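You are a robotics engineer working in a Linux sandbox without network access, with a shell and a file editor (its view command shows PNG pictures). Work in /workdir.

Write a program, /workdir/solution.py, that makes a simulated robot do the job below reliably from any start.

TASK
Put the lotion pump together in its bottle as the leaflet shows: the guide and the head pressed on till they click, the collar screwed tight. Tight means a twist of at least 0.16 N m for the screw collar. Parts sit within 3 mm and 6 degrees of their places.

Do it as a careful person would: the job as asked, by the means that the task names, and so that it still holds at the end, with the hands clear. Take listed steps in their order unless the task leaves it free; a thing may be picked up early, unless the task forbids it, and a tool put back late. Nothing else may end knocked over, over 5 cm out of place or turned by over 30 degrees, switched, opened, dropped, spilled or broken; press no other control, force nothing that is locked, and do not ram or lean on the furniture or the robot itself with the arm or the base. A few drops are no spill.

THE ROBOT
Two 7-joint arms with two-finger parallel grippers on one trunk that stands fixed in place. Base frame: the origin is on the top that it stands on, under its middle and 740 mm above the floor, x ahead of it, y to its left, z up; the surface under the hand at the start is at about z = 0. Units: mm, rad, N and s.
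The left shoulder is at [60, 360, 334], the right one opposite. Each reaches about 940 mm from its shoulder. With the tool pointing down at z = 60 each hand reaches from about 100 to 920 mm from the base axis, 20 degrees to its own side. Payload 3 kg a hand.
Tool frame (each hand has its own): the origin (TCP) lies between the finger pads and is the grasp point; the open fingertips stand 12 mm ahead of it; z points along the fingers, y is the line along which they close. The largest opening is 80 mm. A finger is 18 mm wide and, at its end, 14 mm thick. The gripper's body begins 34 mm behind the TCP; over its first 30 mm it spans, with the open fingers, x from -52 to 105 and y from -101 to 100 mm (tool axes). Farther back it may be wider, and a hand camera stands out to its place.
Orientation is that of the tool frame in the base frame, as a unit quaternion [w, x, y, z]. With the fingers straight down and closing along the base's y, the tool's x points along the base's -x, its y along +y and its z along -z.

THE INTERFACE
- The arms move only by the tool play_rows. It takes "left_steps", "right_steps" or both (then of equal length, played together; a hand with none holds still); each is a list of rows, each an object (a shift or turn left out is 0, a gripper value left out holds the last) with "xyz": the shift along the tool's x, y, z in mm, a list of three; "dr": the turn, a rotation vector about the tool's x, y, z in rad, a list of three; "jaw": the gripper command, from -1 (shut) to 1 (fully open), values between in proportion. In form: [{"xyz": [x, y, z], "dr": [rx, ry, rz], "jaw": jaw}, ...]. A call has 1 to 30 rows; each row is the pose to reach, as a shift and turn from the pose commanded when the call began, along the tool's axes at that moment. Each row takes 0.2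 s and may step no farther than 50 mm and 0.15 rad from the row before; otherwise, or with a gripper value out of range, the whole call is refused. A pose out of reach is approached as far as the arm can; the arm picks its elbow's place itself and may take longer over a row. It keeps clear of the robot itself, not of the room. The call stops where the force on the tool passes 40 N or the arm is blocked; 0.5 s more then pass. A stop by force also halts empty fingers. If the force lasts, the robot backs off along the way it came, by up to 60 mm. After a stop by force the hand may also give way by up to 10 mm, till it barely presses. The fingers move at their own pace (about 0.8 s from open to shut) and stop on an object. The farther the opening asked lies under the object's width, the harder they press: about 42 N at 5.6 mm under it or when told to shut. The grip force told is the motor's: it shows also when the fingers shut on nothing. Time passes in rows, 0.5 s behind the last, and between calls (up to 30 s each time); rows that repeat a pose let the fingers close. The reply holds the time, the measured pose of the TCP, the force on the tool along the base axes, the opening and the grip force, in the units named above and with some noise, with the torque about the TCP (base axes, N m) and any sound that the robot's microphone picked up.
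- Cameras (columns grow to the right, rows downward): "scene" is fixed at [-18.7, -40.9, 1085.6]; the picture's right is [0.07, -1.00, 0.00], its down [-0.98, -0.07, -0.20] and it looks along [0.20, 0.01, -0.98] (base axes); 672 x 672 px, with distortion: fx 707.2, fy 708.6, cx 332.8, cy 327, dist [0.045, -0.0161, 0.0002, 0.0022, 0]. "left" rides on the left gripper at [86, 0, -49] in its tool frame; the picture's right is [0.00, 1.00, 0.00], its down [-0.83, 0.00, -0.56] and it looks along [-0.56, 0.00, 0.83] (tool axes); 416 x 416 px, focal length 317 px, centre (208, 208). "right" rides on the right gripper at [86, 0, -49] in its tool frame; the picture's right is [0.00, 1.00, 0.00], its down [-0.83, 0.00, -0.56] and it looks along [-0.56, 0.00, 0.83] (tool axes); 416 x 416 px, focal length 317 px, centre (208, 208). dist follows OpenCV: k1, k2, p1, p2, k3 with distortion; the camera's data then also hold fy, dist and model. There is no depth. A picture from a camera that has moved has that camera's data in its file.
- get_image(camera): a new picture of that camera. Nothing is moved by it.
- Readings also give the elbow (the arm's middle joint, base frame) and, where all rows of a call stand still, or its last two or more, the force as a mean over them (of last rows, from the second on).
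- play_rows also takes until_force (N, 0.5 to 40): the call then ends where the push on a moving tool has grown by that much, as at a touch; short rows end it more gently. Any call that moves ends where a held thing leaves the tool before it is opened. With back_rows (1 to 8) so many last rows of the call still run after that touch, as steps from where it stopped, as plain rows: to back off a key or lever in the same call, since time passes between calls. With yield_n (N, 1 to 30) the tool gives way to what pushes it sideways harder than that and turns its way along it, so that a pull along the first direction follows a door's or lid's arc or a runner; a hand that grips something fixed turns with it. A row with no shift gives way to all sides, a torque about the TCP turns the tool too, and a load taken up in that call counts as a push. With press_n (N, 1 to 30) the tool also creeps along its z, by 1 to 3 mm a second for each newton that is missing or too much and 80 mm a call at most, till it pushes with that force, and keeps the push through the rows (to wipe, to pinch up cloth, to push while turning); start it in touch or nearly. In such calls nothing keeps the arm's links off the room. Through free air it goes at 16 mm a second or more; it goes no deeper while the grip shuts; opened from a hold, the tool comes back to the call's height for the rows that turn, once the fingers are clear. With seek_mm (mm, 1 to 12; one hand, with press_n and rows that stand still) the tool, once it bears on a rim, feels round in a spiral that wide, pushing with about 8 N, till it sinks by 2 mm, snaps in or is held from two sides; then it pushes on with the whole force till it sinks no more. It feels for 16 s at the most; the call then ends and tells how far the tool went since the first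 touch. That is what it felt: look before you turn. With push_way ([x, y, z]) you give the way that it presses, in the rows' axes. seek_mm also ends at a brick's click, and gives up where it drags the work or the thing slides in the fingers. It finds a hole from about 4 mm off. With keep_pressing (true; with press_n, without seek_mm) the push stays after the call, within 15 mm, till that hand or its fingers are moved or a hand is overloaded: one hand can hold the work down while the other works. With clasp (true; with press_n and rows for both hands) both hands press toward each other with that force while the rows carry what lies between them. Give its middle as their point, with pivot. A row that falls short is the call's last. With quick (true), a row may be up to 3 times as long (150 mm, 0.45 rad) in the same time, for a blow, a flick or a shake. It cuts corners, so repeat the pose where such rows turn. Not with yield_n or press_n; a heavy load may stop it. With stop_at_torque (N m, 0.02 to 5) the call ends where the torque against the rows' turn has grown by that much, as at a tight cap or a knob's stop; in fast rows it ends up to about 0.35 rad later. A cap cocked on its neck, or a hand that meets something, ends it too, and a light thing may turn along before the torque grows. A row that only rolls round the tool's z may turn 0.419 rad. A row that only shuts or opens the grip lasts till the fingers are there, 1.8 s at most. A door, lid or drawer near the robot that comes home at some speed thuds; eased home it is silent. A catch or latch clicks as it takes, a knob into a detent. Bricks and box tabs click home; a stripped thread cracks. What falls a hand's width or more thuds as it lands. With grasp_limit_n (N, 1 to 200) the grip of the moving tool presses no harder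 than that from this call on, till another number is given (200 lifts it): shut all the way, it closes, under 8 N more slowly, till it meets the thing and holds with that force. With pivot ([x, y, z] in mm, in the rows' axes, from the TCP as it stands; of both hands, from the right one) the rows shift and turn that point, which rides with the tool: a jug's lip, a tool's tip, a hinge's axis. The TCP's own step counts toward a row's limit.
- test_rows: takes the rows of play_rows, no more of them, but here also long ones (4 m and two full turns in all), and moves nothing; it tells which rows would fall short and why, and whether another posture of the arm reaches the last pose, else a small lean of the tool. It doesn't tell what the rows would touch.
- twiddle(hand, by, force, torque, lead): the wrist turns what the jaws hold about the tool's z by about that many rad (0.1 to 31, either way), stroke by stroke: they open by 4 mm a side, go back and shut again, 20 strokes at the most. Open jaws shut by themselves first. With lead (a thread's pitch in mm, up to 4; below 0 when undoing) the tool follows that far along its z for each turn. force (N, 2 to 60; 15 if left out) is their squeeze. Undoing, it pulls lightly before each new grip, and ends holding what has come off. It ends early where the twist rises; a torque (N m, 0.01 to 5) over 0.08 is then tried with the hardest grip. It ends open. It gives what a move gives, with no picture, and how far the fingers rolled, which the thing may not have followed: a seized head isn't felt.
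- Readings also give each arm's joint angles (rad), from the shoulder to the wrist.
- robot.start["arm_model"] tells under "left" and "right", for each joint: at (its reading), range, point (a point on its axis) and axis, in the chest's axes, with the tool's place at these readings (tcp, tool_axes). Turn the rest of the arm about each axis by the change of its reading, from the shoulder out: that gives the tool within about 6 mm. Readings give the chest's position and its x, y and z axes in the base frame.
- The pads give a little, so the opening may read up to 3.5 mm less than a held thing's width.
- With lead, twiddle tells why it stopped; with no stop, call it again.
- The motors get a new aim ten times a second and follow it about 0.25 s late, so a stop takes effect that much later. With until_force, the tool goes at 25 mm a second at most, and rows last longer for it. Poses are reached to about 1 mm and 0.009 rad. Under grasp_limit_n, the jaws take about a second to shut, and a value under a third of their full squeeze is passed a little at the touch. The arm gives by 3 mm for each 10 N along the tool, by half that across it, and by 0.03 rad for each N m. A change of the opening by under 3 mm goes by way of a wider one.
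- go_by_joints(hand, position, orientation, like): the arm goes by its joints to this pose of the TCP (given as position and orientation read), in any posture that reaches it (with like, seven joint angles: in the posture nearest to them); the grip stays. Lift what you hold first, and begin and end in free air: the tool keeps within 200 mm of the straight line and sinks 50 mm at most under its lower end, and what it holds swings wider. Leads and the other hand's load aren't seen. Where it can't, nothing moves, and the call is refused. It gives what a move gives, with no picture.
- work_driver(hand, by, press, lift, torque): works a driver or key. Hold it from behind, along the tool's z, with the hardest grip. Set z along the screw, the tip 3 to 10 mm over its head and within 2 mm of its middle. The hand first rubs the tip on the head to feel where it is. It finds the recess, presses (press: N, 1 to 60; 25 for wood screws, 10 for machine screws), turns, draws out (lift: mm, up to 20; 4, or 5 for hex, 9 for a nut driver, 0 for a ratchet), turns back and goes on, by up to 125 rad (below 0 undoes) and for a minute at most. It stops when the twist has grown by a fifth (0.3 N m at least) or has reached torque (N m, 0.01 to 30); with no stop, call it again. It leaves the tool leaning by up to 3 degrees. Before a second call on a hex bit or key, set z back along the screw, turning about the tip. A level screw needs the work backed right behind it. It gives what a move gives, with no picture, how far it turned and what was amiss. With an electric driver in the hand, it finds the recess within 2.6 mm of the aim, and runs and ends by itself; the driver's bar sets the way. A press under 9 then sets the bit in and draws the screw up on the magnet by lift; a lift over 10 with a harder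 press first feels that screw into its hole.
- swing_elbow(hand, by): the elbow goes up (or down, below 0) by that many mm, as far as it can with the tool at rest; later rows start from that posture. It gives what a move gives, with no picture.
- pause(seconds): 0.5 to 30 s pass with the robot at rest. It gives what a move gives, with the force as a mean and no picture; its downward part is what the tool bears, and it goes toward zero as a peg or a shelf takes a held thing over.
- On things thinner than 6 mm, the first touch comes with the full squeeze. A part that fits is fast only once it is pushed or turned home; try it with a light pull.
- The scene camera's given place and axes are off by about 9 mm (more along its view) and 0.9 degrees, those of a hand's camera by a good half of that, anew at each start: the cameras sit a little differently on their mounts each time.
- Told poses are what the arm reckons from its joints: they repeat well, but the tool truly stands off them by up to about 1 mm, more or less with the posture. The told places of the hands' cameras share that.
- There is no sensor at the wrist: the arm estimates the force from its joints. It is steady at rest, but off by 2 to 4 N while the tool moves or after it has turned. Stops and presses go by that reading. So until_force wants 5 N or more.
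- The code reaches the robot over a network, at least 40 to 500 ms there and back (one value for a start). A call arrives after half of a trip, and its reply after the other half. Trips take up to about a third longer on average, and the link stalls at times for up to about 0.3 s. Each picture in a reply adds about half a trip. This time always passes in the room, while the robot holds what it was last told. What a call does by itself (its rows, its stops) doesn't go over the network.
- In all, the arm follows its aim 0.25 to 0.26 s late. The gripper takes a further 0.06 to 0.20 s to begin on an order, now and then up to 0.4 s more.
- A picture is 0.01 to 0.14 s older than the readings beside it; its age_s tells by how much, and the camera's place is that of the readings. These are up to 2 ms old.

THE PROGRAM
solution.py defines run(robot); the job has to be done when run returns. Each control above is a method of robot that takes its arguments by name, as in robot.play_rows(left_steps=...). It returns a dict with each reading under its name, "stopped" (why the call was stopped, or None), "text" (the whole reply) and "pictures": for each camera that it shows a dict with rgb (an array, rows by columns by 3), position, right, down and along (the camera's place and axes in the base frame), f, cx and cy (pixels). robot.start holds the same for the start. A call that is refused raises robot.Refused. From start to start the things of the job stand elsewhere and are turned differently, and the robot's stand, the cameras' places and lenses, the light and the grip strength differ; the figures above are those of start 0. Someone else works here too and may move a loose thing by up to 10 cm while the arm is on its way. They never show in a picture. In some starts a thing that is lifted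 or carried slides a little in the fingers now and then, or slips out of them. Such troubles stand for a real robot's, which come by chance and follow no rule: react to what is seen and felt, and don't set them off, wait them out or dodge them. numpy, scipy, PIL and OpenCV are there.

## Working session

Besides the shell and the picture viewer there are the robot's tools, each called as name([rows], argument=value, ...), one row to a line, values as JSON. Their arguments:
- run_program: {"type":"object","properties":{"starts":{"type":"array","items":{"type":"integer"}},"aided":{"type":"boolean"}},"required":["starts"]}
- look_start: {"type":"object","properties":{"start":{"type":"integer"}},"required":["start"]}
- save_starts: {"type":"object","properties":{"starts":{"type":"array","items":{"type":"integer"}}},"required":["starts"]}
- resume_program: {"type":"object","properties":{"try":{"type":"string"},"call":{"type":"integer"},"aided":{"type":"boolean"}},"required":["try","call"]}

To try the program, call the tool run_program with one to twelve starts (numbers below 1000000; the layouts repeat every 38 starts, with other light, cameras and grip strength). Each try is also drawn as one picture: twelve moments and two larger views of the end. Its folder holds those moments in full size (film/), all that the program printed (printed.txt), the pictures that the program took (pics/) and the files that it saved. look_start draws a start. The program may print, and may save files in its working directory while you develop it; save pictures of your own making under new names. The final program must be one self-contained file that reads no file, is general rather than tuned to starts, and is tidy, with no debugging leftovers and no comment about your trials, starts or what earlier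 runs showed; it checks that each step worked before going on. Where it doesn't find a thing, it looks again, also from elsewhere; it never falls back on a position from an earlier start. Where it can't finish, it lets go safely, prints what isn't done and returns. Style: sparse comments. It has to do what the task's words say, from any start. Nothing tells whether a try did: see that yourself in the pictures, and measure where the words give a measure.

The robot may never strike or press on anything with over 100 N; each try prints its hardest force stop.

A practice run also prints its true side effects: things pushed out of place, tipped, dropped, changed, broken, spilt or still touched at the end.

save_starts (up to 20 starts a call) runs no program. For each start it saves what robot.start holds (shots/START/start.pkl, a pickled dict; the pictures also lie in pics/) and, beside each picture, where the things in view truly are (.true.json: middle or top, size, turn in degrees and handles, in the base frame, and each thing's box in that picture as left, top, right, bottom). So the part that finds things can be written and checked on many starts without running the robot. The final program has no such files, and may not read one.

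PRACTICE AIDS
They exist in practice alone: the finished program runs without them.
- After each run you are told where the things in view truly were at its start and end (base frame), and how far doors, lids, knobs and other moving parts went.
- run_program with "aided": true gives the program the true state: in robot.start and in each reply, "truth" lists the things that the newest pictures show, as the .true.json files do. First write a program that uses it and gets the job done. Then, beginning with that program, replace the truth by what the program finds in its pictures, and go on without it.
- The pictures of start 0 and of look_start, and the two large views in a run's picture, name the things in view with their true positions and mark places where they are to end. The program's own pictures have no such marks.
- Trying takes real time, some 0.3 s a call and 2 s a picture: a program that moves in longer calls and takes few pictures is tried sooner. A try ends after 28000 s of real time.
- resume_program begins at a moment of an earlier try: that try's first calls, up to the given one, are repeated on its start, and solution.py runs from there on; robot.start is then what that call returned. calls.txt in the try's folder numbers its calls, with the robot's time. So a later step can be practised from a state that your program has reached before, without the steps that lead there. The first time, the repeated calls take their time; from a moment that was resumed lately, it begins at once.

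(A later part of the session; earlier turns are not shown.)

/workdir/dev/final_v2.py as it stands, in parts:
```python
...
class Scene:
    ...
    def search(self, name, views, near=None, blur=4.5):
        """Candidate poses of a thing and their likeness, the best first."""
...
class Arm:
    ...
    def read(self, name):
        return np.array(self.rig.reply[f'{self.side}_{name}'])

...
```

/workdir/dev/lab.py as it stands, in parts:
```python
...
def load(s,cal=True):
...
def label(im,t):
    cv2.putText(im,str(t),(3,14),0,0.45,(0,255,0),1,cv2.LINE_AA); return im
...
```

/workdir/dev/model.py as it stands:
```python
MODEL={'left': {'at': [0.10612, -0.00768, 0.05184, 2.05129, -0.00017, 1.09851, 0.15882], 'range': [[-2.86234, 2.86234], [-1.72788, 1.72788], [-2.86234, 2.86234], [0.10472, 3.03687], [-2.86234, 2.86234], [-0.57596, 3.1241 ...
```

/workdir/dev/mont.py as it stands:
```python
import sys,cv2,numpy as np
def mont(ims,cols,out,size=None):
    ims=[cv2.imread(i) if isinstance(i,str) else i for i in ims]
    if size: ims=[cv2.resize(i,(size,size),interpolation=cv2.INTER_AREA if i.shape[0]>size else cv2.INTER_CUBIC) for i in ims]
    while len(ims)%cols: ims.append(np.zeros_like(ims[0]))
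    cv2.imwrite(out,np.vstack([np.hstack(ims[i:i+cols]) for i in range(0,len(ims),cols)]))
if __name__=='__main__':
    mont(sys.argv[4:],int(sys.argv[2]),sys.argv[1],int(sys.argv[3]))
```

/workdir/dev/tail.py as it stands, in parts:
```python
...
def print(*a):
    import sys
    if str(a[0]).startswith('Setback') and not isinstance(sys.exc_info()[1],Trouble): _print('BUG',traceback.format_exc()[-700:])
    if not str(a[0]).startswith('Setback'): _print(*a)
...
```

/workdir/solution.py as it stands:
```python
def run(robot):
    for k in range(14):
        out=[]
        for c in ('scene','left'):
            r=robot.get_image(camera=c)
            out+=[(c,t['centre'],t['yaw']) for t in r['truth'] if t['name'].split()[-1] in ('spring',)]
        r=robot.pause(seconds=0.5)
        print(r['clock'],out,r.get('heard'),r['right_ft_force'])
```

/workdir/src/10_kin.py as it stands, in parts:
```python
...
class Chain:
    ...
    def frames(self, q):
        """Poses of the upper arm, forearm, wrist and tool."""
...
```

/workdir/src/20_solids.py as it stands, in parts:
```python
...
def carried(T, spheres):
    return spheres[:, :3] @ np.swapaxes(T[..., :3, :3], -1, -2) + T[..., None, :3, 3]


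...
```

View /tmp/a.png

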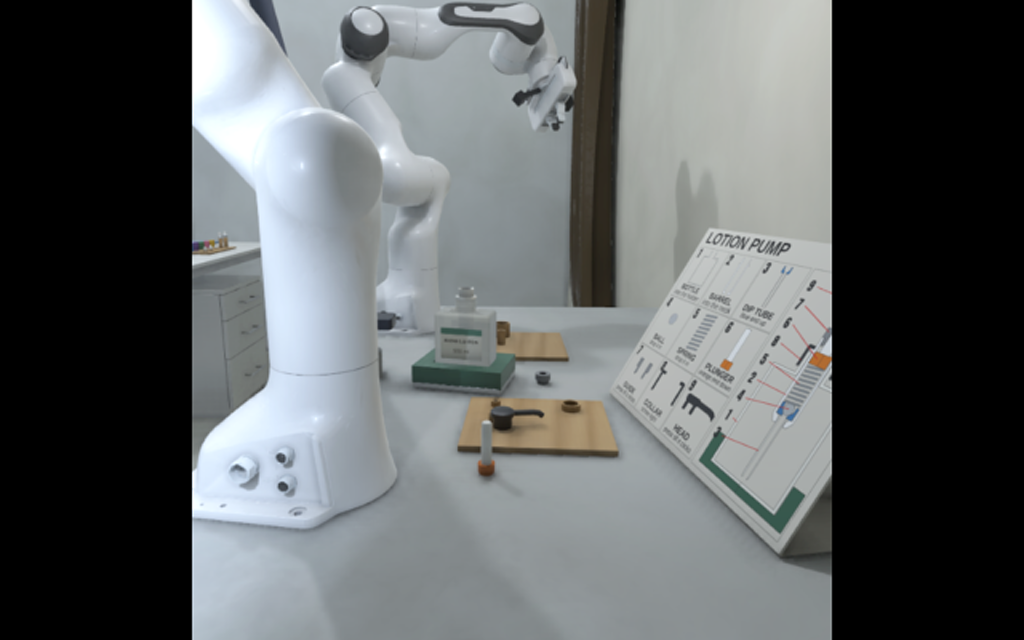

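```bash
cd /workdir && python3 dev/p.py 046_219 0,0,0,0 630 1000 150
```

```text
391 391 77
```

View /tmp/a.png

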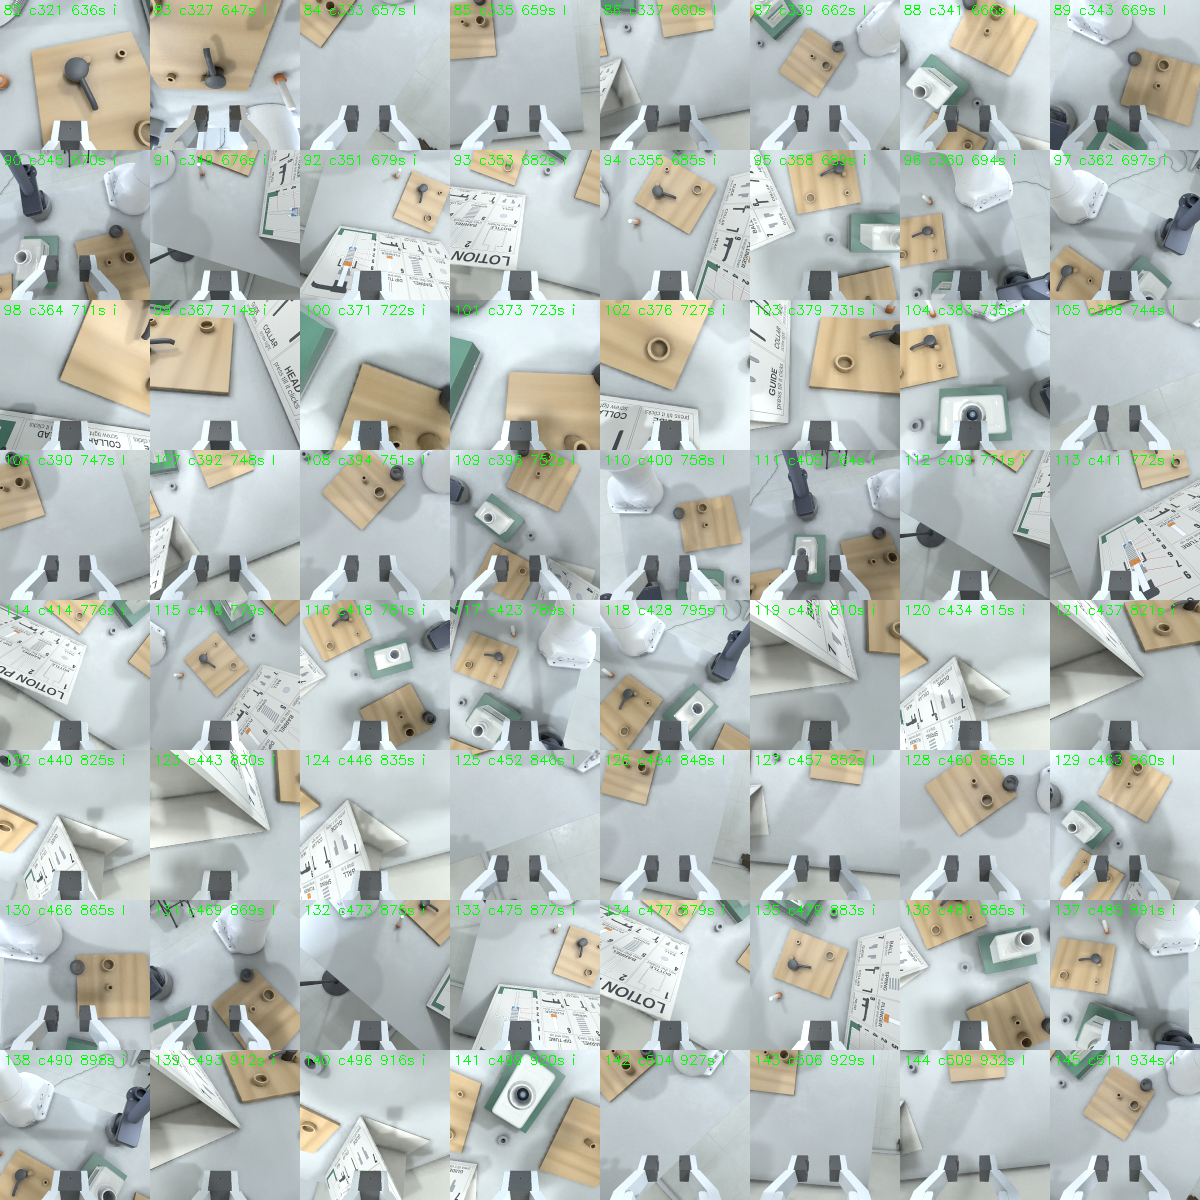

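```bash
cd /workdir && cp dev/final_v2.py solution.py && cat > dev/feeds.py <<'E'
import re,glob,sys
for part in ('guide','head'):
  for d in sorted(glob.glob(f'/workdir/runs/{sys.argv[1]}_start*'))[:int(sys.argv[2])]:
    L=open(d+'/log.txt').read().split(f'fetch {part}')
    if len(L)<2: continue
    L=''.join(L[1:]).split(f'VER {part}')[0].splitlines(); out=[]; goal=None
    for l in L:
        m=re.search(r' feed \w+ T\[(.*?)\]',l)
        if m: goal=float(m[1].split()[2])
        if 'let_go' in l: goal=None
        if 'press' in l: out.append('|')
        m=re.search(r'\. [lr] \d+ .*?\[(.*?)\] F \[(.*?)\]',l)
        if m and goal and ('until' in l or '|' in out): out.append(f"{float(m[1].split()[2])-goal:.1f}:{float(m[2].split()[2]):.0f}"+('S' if 'snap' in l else ''))
    print(part[0],d[-6:],' '.join(out))
E
python3 dev/feeds.py 044 10; python3 dev/p.py 046_214 0,0,0,0 715 790 300
```

```text
g art102 0.5:3S | 0.5:7 0.4:10 0.4:13 0.5:4
g art105 0.8:1S | 0.7:6 0.7:8 0.6:12 0.7:3
g tart67 -0.1:0S | -0.1:2 -0.1:6 -0.2:12 -0.1:3
g tart77 0.6:0S | 0.5:5 0.5:8 0.5:10 0.6:0
g tart81 -0.2:0S | -0.6:3 -0.7:7 -0.7:11 -0.5:4
g tart82 2.0:-0S | 1.9:3 1.8:7 1.2:12 1.3:3
g tart85 1.0:0 | 0.0:3S 0.0:4 0.0:9 -0.1:12 0.0:2
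g tart89 1.6:-0S | 0.7:2 0.6:6 0.6:8 0.6:10 0.6:2
g tart90 0.0:-1S | -0.1:3 -0.2:6 -0.5:9 -0.3:3
g tart92 0.6:-3S | 0.3:1 0.3:7 0.3:1
h art102 4.2:-2 | 3.9:2 3.9:5 3.9:7 2.9:9 2.5:12 0.5:8 -0.9:8S -0.9:2
h art105 4.6:-0 | 4.5:2 4.5:4 4.1:6 3.3:10 2.8:12 0.7:10 -0.5:10S -0.5:2
h tart67 7.1:1 | 6.6:2 6.2:3 5.8:5 4.9:6 4.4:9 4.0:10 3.4:13 1.4:12 0.1:12S 0.2:2
h tart77 7.1:0 | 6.6:3 5.5:5 5.1:6 4.4:7 4.1:8 3.8:11 3.0:14 0.7:11 -0.5:10S -0.4:3
h tart81 6.9:0 | 6.4:-0 6.2:2 5.5:3 5.0:5 4.7:7 3.8:9 3.5:8 3.2:12 0.5:8 -0.7:8S -1.1:10 -0.9:-2
h tart82 4.9:0 | 4.6:3 4.4:6 4.0:9 3.3:11 3.1:13 0.5:11 -0.4:11S -0.2:-0
h tart85 5.3:-2 | 5.2:1 5.1:4 4.9:6 4.6:8 3.8:10 2.0:9 0.9:10S 0.9:3
h tart89 3.5:-1 | 3.5:2 3.4:5 3.0:8 2.6:9 0.7:8 0.0:8 -1.9:10S -1.7:-1
h tart90 4.9:-1 | 4.7:2 4.6:4 4.5:7 4.0:10 3.7:11 1.1:10 0.1:10S 0.1:2
h tart92 7.4:-0 | 7.2:2 6.3:2 5.6:4 5.0:6 4.1:10 3.9:10 3.3:12 0.8:9 -0.6:10S -0.6:3
559 559 10
```

View /tmp/a.png

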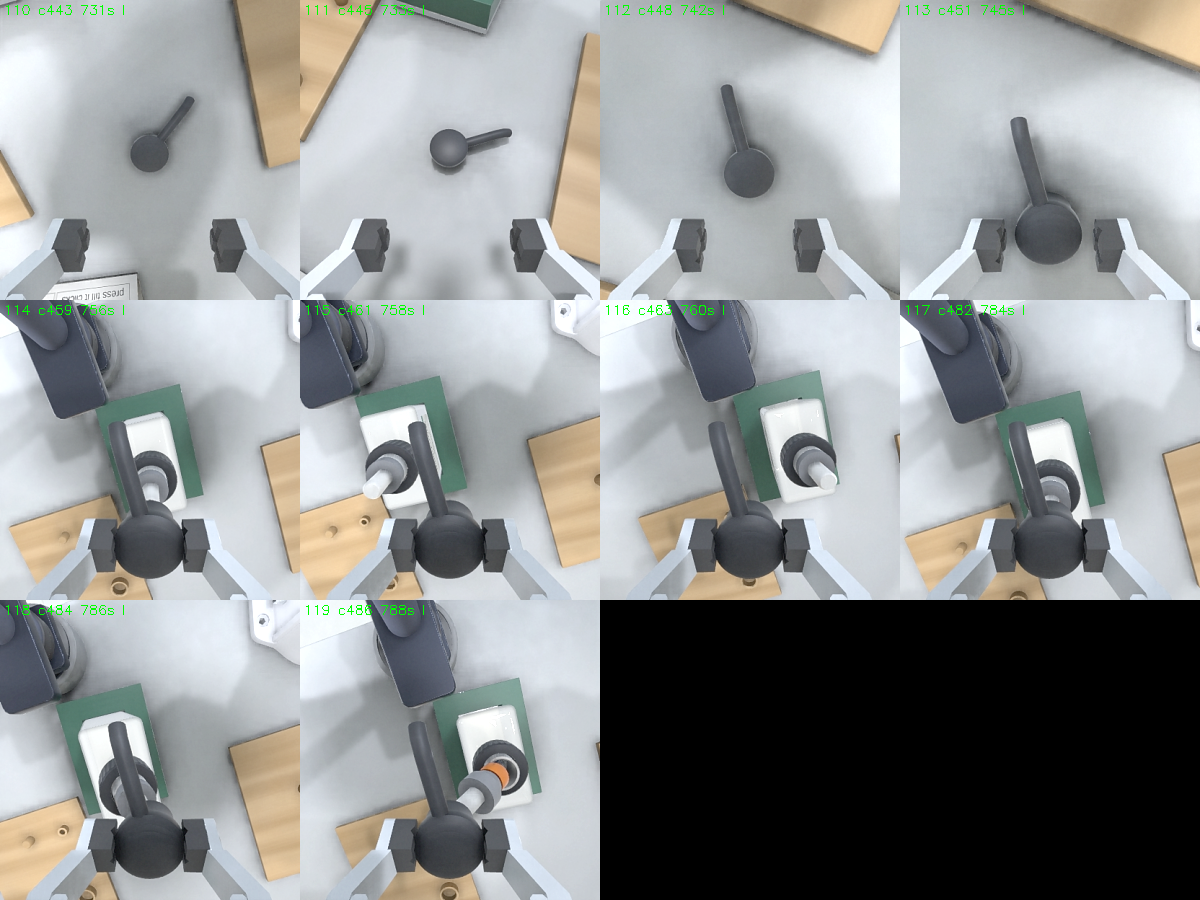

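```bash
cd /workdir && cat > solution.py <<'E'
import numpy as np
from scipy.spatial.transform import Rotation
def run(robot):
    r=robot.start
    R=Rotation.from_quat(np.roll(r['left_orientation'],-1)).as_matrix()
    def show(r):
        t={}
        for c in ('left','scene'): t.update({x['name'].split()[-1]:(x['foot_top_z']) for x in robot.get_image(camera=c)['truth'] if x['name'].split()[-1] in('guide','plunger','head')})
        print(r['left_position'][2],r['left_ft_force'],r.get('heard'),t)
    show(r)
    for k in range(12):
        show(robot.play_rows(left_steps=[{'xyz':(R.T@[0,0,1.5]).tolist()}]))
E
```

```text
(no output)
```

resume_program(try="046_start214", call=478, aided=true)

```text
start 214: the program ran to its end; ended at 801 s after 38 calls; force stops 0; side effects: pump head is still touched; picture: runs/049_start214/film.png
truly, at the start (base frame, mm): bottle holder middle [146.0, 45.0, 19.0], turned 177.0 degrees; oblong lotion bottle middle [503.0, 237.0, 67.0], turned 135.0 degrees; pump barrel middle [321.0, 367.0, 52.0], turned -70.0 degrees; dip tube middle [161.0, 263.0, 38.0], turned 66.0 degrees; steel valve ball middle [351.0, -243.0, 6.0], turned -91.0 degrees; pump spring middle [287.0, 133.0, 20.0], turned 152.0 degrees; pump plunger middle [314.0, -258.0, 31.0], turned 22.0 degrees; stem guide middle [108.0, -45.0, 9.0], turned 169.0 degrees; screw collar middle [370.0, 441.0, 11.0], turned -22.0 degrees; pump head middle [353.0, 115.0, 12.0], turned 125.0 degrees; lotion pump leaflet middle [559.0, -182.0, 133.0], turned -99.0 degrees; large pump parts board middle [305.0, 290.0, 20.0], turned -90.0 degrees
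truly, at the end (base frame, mm): bottle holder middle [146.0, 45.0, 19.0], turned 175.0 degrees; oblong lotion bottle middle [146.0, 46.0, 89.0], turned 175.0 degrees; pump barrel middle [146.0, 45.0, 129.0], turned 127.0 degrees; pump plunger middle [146.0, 45.0, 183.0], turned 68.0 degrees; stem guide middle [146.0, 45.0, 173.0], turned 155.0 degrees; screw collar middle [147.0, 45.0, 151.0], turned -46.0 degrees; pump head middle [126.0, 46.0, 220.0], turned 176.0 degrees; small pump parts board middle [295.0, -120.0, 11.0], turned -90.0 degrees; large pump parts board middle [305.0, 290.0, 20.0], turned -90.0 degrees
211.0 [0.3, 0.4, -1.0] None {'plunger': [134.0, 196.0], 'guide': [152.0, 170.0], 'head': [188.0, 216.0]}
212.4 [-0.3, 0.2, -1.1] None {'plunger': [135.0, 198.0], 'guide': [152.0, 170.0], 'head': [189.0, 217.0]}
214.6 [-0.4, 0.7, -1.4] None {'plunger': [137.0, 200.0], 'guide': [152.0, 170.0], 'head': [191.0, 219.0]}
215.5 [-0.5, 0.7, -1.2] None {'plunger': [138.0, 201.0], 'guide': [152.0, 170.0], 'head': [192.0, 220.0]}
217.3 [-0.6, 0.6, -1.7] None {'plunger': [140.0, 202.0], 'guide': [152.0, 170.0], 'head': [194.0, 222.0]}
218.5 [-0.6, 0.9, -2.0] None {'plunger': [141.0, 203.0], 'guide': [153.0, 171.0], 'head': [195.0, 223.0]}
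219.9 [-1.1, 1.0, -1.9] None {'plunger': [143.0, 205.0], 'guide': [155.0, 173.0], 'head': [196.0, 224.0]}
221.5 [-1.0, 0.9, -1.7] None {'plunger': [144.0, 207.0], 'guide': [156.0, 175.0], 'head': [198.0, 226.0]}
223.3 [-0.5, 1.3, -1.6] None {'plunger': [146.0, 208.0], 'guide': [158.0, 176.0], 'head': [199.0, 228.0]}
224.9 [-0.7, 0.9, -1.9] None {'plunger': [147.0, 210.0], 'guide': [159.0, 178.0], 'head': [201.0, 229.0]}
226.5 [-0.8, 0.9, -1.9] None {'plunger': [149.0, 211.0], 'guide': [161.0, 179.0], 'head': [202.0, 231.0]}
228.0 [-0.8, 0.6, -1.8] None {'plunger': [150.0, 213.0], 'guide': [163.0, 181.0], 'head': [204.0, 232.0]}
229.6 [-0.4, 0.6, -1.7] None {'plunger': [152.0, 215.0], 'guide': [164.0, 183.0], 'head': [206.0, 234.0]}
```

```bash
cd /workdir && awk '$4=="test_rows"{printf $1":"$2" "}' runs/046_start211/calls.txt; echo; python3 - <<'E'
import glob,json,re,cv2,numpy as np
d='runs/046_start211'
fs=sorted(glob.glob(d+'/pics/*.json'),key=lambda f:int(re.search(r'(\d+)_\w+\.json',f)[1]))[3:]
calls=[l.split() for l in open(d+'/calls.txt') if 'get_image' in l]
ims=[]
for k,(f,c) in enumerate(zip(fs,calls)):
    j=json.load(open(f))
    if j['position'][2]<325 and float(c[1])<1500:
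        im=cv2.resize(cv2.imread(f[:-4]+'png'),(170,170),interpolation=cv2.INTER_AREA); cv2.putText(im,f'{k} {float(c[1]):.0f}s',(3,14),0,.45,(0,0,255),1); ims.append(im)
print(len(ims)); ims=ims[:49]
while len(ims)%7: ims.append(0*ims[0])
cv2.imwrite('/tmp/a.png',np.vstack([np.hstack(ims[i:i+7]) for i in range(0,len(ims),7)]))
E
```

```text
50:96.0 865:1493.3 897:1534.6 933:1583.4 965:1616.6 995:1650.5 1031:1694.5 1117:1809.1 1224:1979.6 
143
```

View /tmp/a.png

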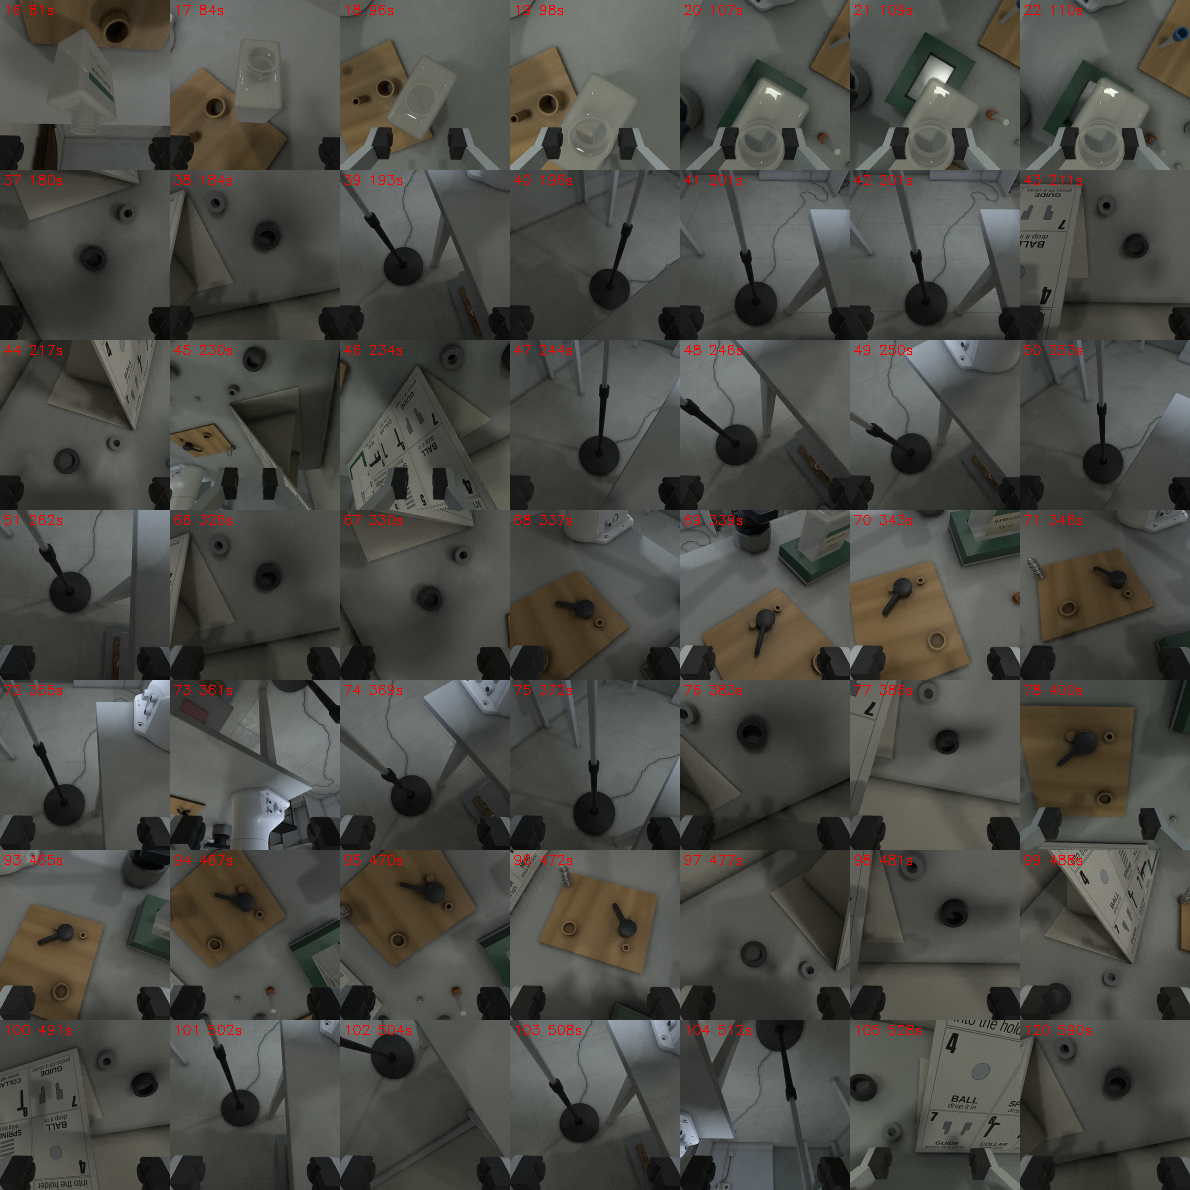

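```bash
cd /workdir && python3 - <<'E'
import glob,json,re
d='runs/046_start217'
fs=iter(sorted(glob.glob(d+'/pics/*.json'),key=lambda f:int(re.search(r'(\d+)_\w+\.json',f)[1]))[3:])
out=[]
for l in open(d+'/calls.txt'):
    n,t,_,name=l.split()
    s={'go_by_joints':'G','play_rows':'p','test_rows':'TEST'}.get(name)
    if not s: f=next(fs); s=f[-9]+str([round(v) for v in json.load(open(f))['position']])
    if 300<int(n)<420: out.append(f'{n}:{float(t):.0f}{s}')
print(' '.join(out))
E
ls runs/046_start217/film
```

```text
301:552p 302:555G 303:556G 304:556l[155, 88, 317] 305:558p 306:559l[204, 88, 317] 307:561p 308:561l[130, 44, 317] 309:563p 310:566p 311:572p 312:573p 313:574p 314:576p 315:577p 316:578p 317:580p 318:581p 319:584G 320:585G 321:586l[278, 62, 275] 322:588G 323:590G 324:590l[210, -69, 275] 325:594G 326:597G 327:600G 328:603G 329:604p 330:607G 331:609G 332:611p 333:613G 334:614l[405, 223, 164] 335:616G 336:616l[488, 236, 164] 337:619p 338:621G 339:622G 340:623G 341:624l[457, 211, 151] 342:624TEST 343:627p 344:628l[428, 200, 120] 345:629p 346:631p 347:632p 348:634p 349:635p 350:638G 351:639G 352:640l[175, 56, 330] 353:642p 354:642l[201, 13, 330] 355:644p 356:644l[154, 44, 330] 357:646p 358:649p 359:656p 360:658p 361:659p 362:660p 363:663G 364:665G 365:665l[213, -74, 269] 366:667G 367:671G 368:672l[311, -14, 231] 369:676G 370:679G 371:681p 372:684G 373:686G 374:687G 375:688i[174, 9, 311] 376:690p 377:692p 378:696p 379:697p 380:701p 381:702p 382:706p 383:708p 384:712p 385:714p 386:717p 387:719p 388:722p 389:725p 390:728p 391:730p 392:733p 393:735p 394:739p 395:740p 396:743p 397:745p 398:749p 399:750p 400:754p 401:756p 402:764p 403:766p 404:769p 405:771p 406:773p 407:774p 408:775p 409:776p 410:778p 411:779p 412:781p 413:786p 414:787p 415:788p 416:789p 417:790p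 418:792p 419:793p
00_0s.png
01_25s.png
02_65s.png
03_120s.png
04_157s.png
05_219s.png
06_276s.png
07_392s.png
08_488s.png
09_603s.png
10_831s.png
11_895s.png
```

```bash
cd /workdir && cat > solution.py <<'E'
def run(robot):
    r=robot.start
    print({k:r[k] for k in ('clock','left_position','left_joint angles','left_elbow','left_ft_force','left_opening','right_joint angles','stopped')})
    robot.get_image(camera='scene'); robot.get_image(camera='left')
E
```

```text
(no output)
```

resume_program(try="046_start217", call=328)

```text
start 217: the program ran to its end; ended at 604 s after 2 calls; force stops 0; side effects: none; picture: runs/050_start217/film.png
truly, at the start (base frame, mm): bottle holder middle [179.0, 31.0, 19.0], turned -22.0 degrees; oblong lotion bottle middle [244.0, 443.0, 27.0], turned 162.0 degrees; pump barrel middle [285.0, 174.0, 52.0], turned -151.0 degrees; dip tube middle [30.0, 206.0, 38.0], turned 154.0 degrees; steel valve ball middle [380.0, 4.0, 6.0], turned -12.0 degrees; pump spring middle [227.0, -168.0, 29.0], turned -18.0 degrees; pump plunger middle [286.0, -285.0, 31.0], turned -21.0 degrees; stem guide middle [287.0, -194.0, 18.0], turned -9.0 degrees; screw collar middle [450.0, 209.0, 11.0], turned -161.0 degrees; pump head middle [63.0, -218.0, 12.0], turned -63.0 degrees; lotion pump leaflet middle [478.0, -238.0, 133.0], turned -88.0 degrees; large pump parts board middle [257.0, 250.0, 20.0], turned -89.0 degrees
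truly, at the end (base frame, mm): bottle holder middle [179.0, 31.0, 19.0], turned -22.0 degrees; oblong lotion bottle middle [179.0, 30.0, 77.0], turned -22.0 degrees; pump barrel middle [179.0, 30.0, 117.0], turned -147.0 degrees; pump plunger middle [179.0, 30.0, 165.0], turned -14.0 degrees; stem guide middle [179.0, 30.0, 161.0], turned 30.0 degrees; screw collar middle [450.0, 209.0, 11.0], turned -161.0 degrees; pump head middle [63.0, -218.0, 12.0], turned -63.0 degrees; large pump parts board middle [257.0, 250.0, 20.0], turned -89.0 degrees; lotion pump leaflet middle [478.0, -238.0, 133.0], turned -88.0 degrees; small pump parts board middle [245.0, -170.0, 11.0], turned -90.0 degrees
{'clock': 602.6, 'left_position': [499.9, 174.2, 66.9], 'left_joint angles': [0.236, 0.773, 0.26, 1.7, -0.286, 1.614, 0.016], 'left_elbow': [325.2, 275.0, 505.1], 'left_ft_force': [-1.8, 0.4, 0.0], 'left_opening': 36.0, 'right_joint angles': [0.368, -0.67, -0.887, 2.096, 0.028, 1.503, -0.028], 'stopped': 'stopped (left hand): the arm was blocked (hand on something outside); the commanded pose is now the measured one'}
```

resume_program(try="046_start217", call=331)

```text
start 217: the program ran to its end; ended at 610 s after 2 calls; force stops 0; side effects: none; picture: runs/051_start217/film.png
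truly, at the start (base frame, mm): bottle holder middle [179.0, 31.0, 19.0], turned -22.0 degrees; oblong lotion bottle middle [244.0, 443.0, 27.0], turned 162.0 degrees; pump barrel middle [285.0, 174.0, 52.0], turned -151.0 degrees; dip tube middle [30.0, 206.0, 38.0], turned 154.0 degrees; steel valve ball middle [380.0, 4.0, 6.0], turned -12.0 degrees; pump spring middle [227.0, -168.0, 29.0], turned -18.0 degrees; pump plunger middle [286.0, -285.0, 31.0], turned -21.0 degrees; stem guide middle [287.0, -194.0, 18.0], turned -9.0 degrees; screw collar middle [450.0, 209.0, 11.0], turned -161.0 degrees; pump head middle [63.0, -218.0, 12.0], turned -63.0 degrees; lotion pump leaflet middle [478.0, -238.0, 133.0], turned -88.0 degrees; large pump parts board middle [257.0, 250.0, 20.0], turned -89.0 degrees
truly, at the end (base frame, mm): bottle holder middle [179.0, 31.0, 19.0], turned -22.0 degrees; oblong lotion bottle middle [179.0, 30.0, 77.0], turned -22.0 degrees; pump barrel middle [179.0, 30.0, 117.0], turned -147.0 degrees; pump plunger middle [179.0, 30.0, 165.0], turned -14.0 degrees; stem guide middle [179.0, 30.0, 161.0], turned 30.0 degrees; screw collar middle [450.0, 209.0, 11.0], turned -161.0 degrees; pump head middle [63.0, -218.0, 12.0], turned -63.0 degrees; large pump parts board middle [257.0, 250.0, 20.0], turned -89.0 degrees
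{'clock': 608.9, 'left_position': [499.8, 246.7, 66.6], 'left_joint angles': [-0.325, 0.646, 0.384, 2.016, 0.326, 1.281, 0.483], 'left_elbow': [308.2, 411.0, 540.1], 'left_ft_force': [-2.1, -0.7, 3.1], 'left_opening': 36.0, 'right_joint angles': [0.368, -0.67, -0.885, 2.098, 0.03, 1.503, -0.026], 'stopped': 'stopped (left hand): the arm was blocked; the commanded pose is now the measured one'}
```

```bash
cd /workdir && cp dev/final_v2.py solution.py; python3 - <<'E'
import glob,cv2,numpy as np
ims=[]
for d in('050','051'):
    fs=sorted(glob.glob(f'runs/{d}_start217/pics/*.png'))[-2:]+sorted(glob.glob(f'runs/{d}_start217/film/*.png'))[-1:]
    print(fs)
    ims.append(np.hstack([cv2.resize(cv2.imread(f),(400,400)) for f in fs]))
cv2.imwrite('/tmp/a.png',np.vstack(ims))
E
grep -h "blocked" runs/0[34]*/log.txt | cut -c1-200 | head
```

```text
['runs/050_start217/pics/372_scene.png', 'runs/050_start217/pics/373_left.png', 'runs/050_start217/film/11_604s.png']
['runs/051_start217/pics/375_scene.png', 'runs/051_start217/pics/376_left.png', 'runs/051_start217/film/11_610s.png']
 761 1231.9       . go_by_joints r [ 152.6 -688.6   84.2] dq 0.058 o 53.3 stopped (right hand): the arm was blocked (forearm on something outside); the commanded pose is now the measured one 
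 761 1231.9       TROUBLE inspect a move was stopped (stopped (right hand): the arm was blocked (forearm on something outside); the commanded pose is now the measured one)
 764 1234.8       . go_by_joints r [ 171.7 -692.2  101. ] dq 0.112 o 53.3 stopped (right hand): the arm was blocked (forearm on something outside); the commanded pose is now the measured one 
 764 1234.8       TROUBLE inspect a move was stopped (stopped (right hand): the arm was blocked (forearm on something outside); the commanded pose is now the measured one)
 768 1240.0       . go_by_joints r [  79.6 -557.6   88.3] dq 1.038 o 53.3 stopped (right hand): the arm was blocked; the commanded pose is now the measured one 
 768 1240.0       TROUBLE inspect a move was stopped (stopped (right hand): the arm was blocked; the commanded pose is now the measured one)
```

View /tmp/a.png

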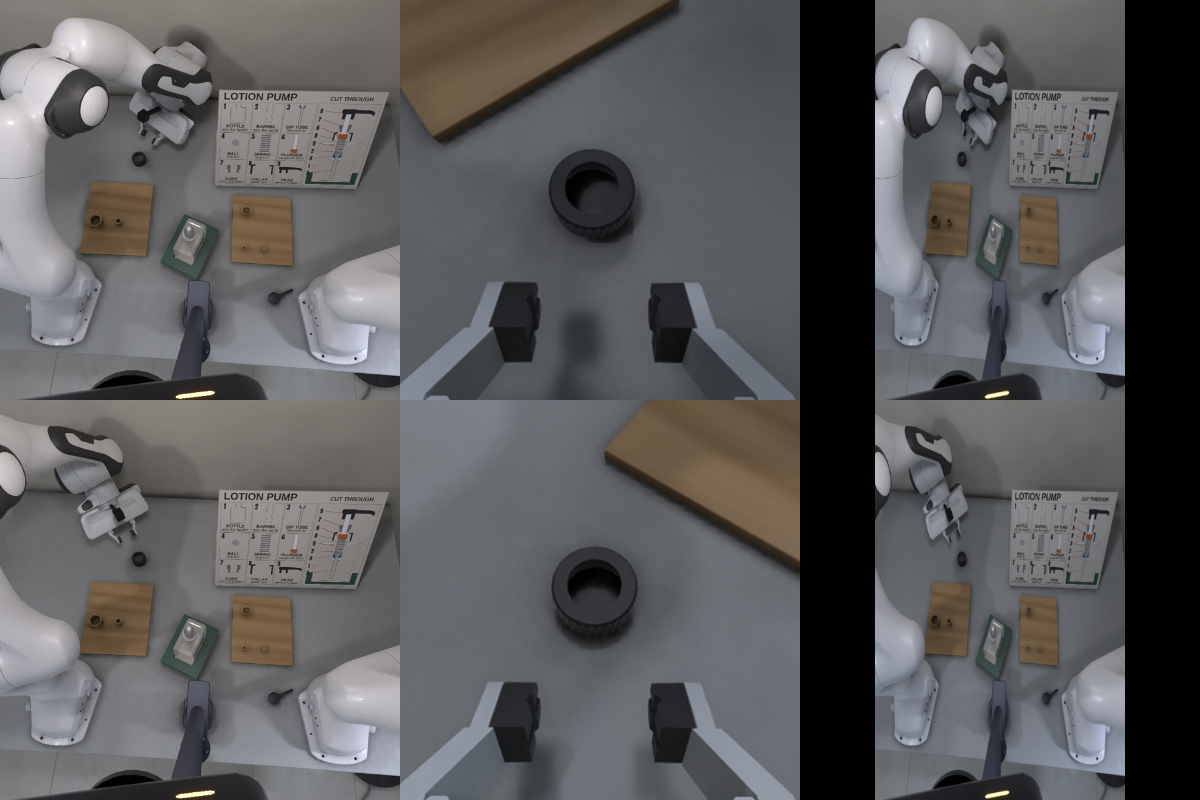

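```bash
cd /workdir && cat > dev/wall.py <<'E'
exec(open('/workdir/dev/lab.py').read())
exec(open('/workdir/dev/model.py').read())
import json,re
c=Chain(MODEL['left'],[0,0,334])
for q in ([0.236, 0.773, 0.26, 1.7, -0.286, 1.614, 0.016],[-0.325, 0.646, 0.384, 2.016, 0.326, 1.281, 0.483]):
    u,f,_,t=c.frames(np.array(q)); a=carried(f,WRIST); b=carried(t,PALM)
    print('wrist',(a[:,0]+WRIST[:,3]).max(),'palm',(b[:,0]+PALM[:,3]).max(),b[np.argmax(b[:,0]+PALM[:,3])])
by={}
for d in sorted(glob.glob('/workdir/runs/0[34]*_start*'))+glob.glob('/workdir/shots/*'):
    fs=glob.glob(d+'/pics/000_scene.json')
    if fs: by[int(re.findall(r'\d+',d)[-1])%38]=fs[0]
ims=[]
for k in sorted(by):
    j=json.load(open(by[k])); im=cv2.imread(by[k][:-4]+'png')
    x,y=np.meshgrid(np.arange(850,550,-2.5),np.arange(750,-750,-5),indexing='ij')
    P=(np.dstack([x,y,0*x]).reshape(-1,3)-j['position'])@np.array([j['right'],j['down'],j['along']]).T
    uv=cv2.projectPoints(P,np.zeros(3),np.zeros(3),np.array([[j['f'],0,j['cx']],[0,j.get('fy',j['f']),j['cy']],[0,0,1]]),np.array(j.get('dist',[0]*5),float))[0].reshape(*x.shape,2).astype(np.float32)
    o=cv2.remap(im,uv,None,cv2.INTER_LINEAR); o=(255*(o/max(np.quantile(o,.97),30)).clip(0,1)).astype(np.uint8)
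    for X in(650,700,750): o[int((850-X)/2.5),::12]=(0,0,255)
    ims.append(label(o,k))
while len(ims)%4: ims.append(0*ims[0])
cv2.imwrite('/tmp/a.png',np.vstack([np.hstack(ims[i:i+4]) for i in range(0,len(ims),4)]))
E
python3 dev/wall.py
```

```text
wrist 683.8105591156421 palm 705.2251093980528 [657.23  55.27 220.56]
wrist 645.2481286912271 palm 707.9677512114071 [659.97 362.88 218.75]
```

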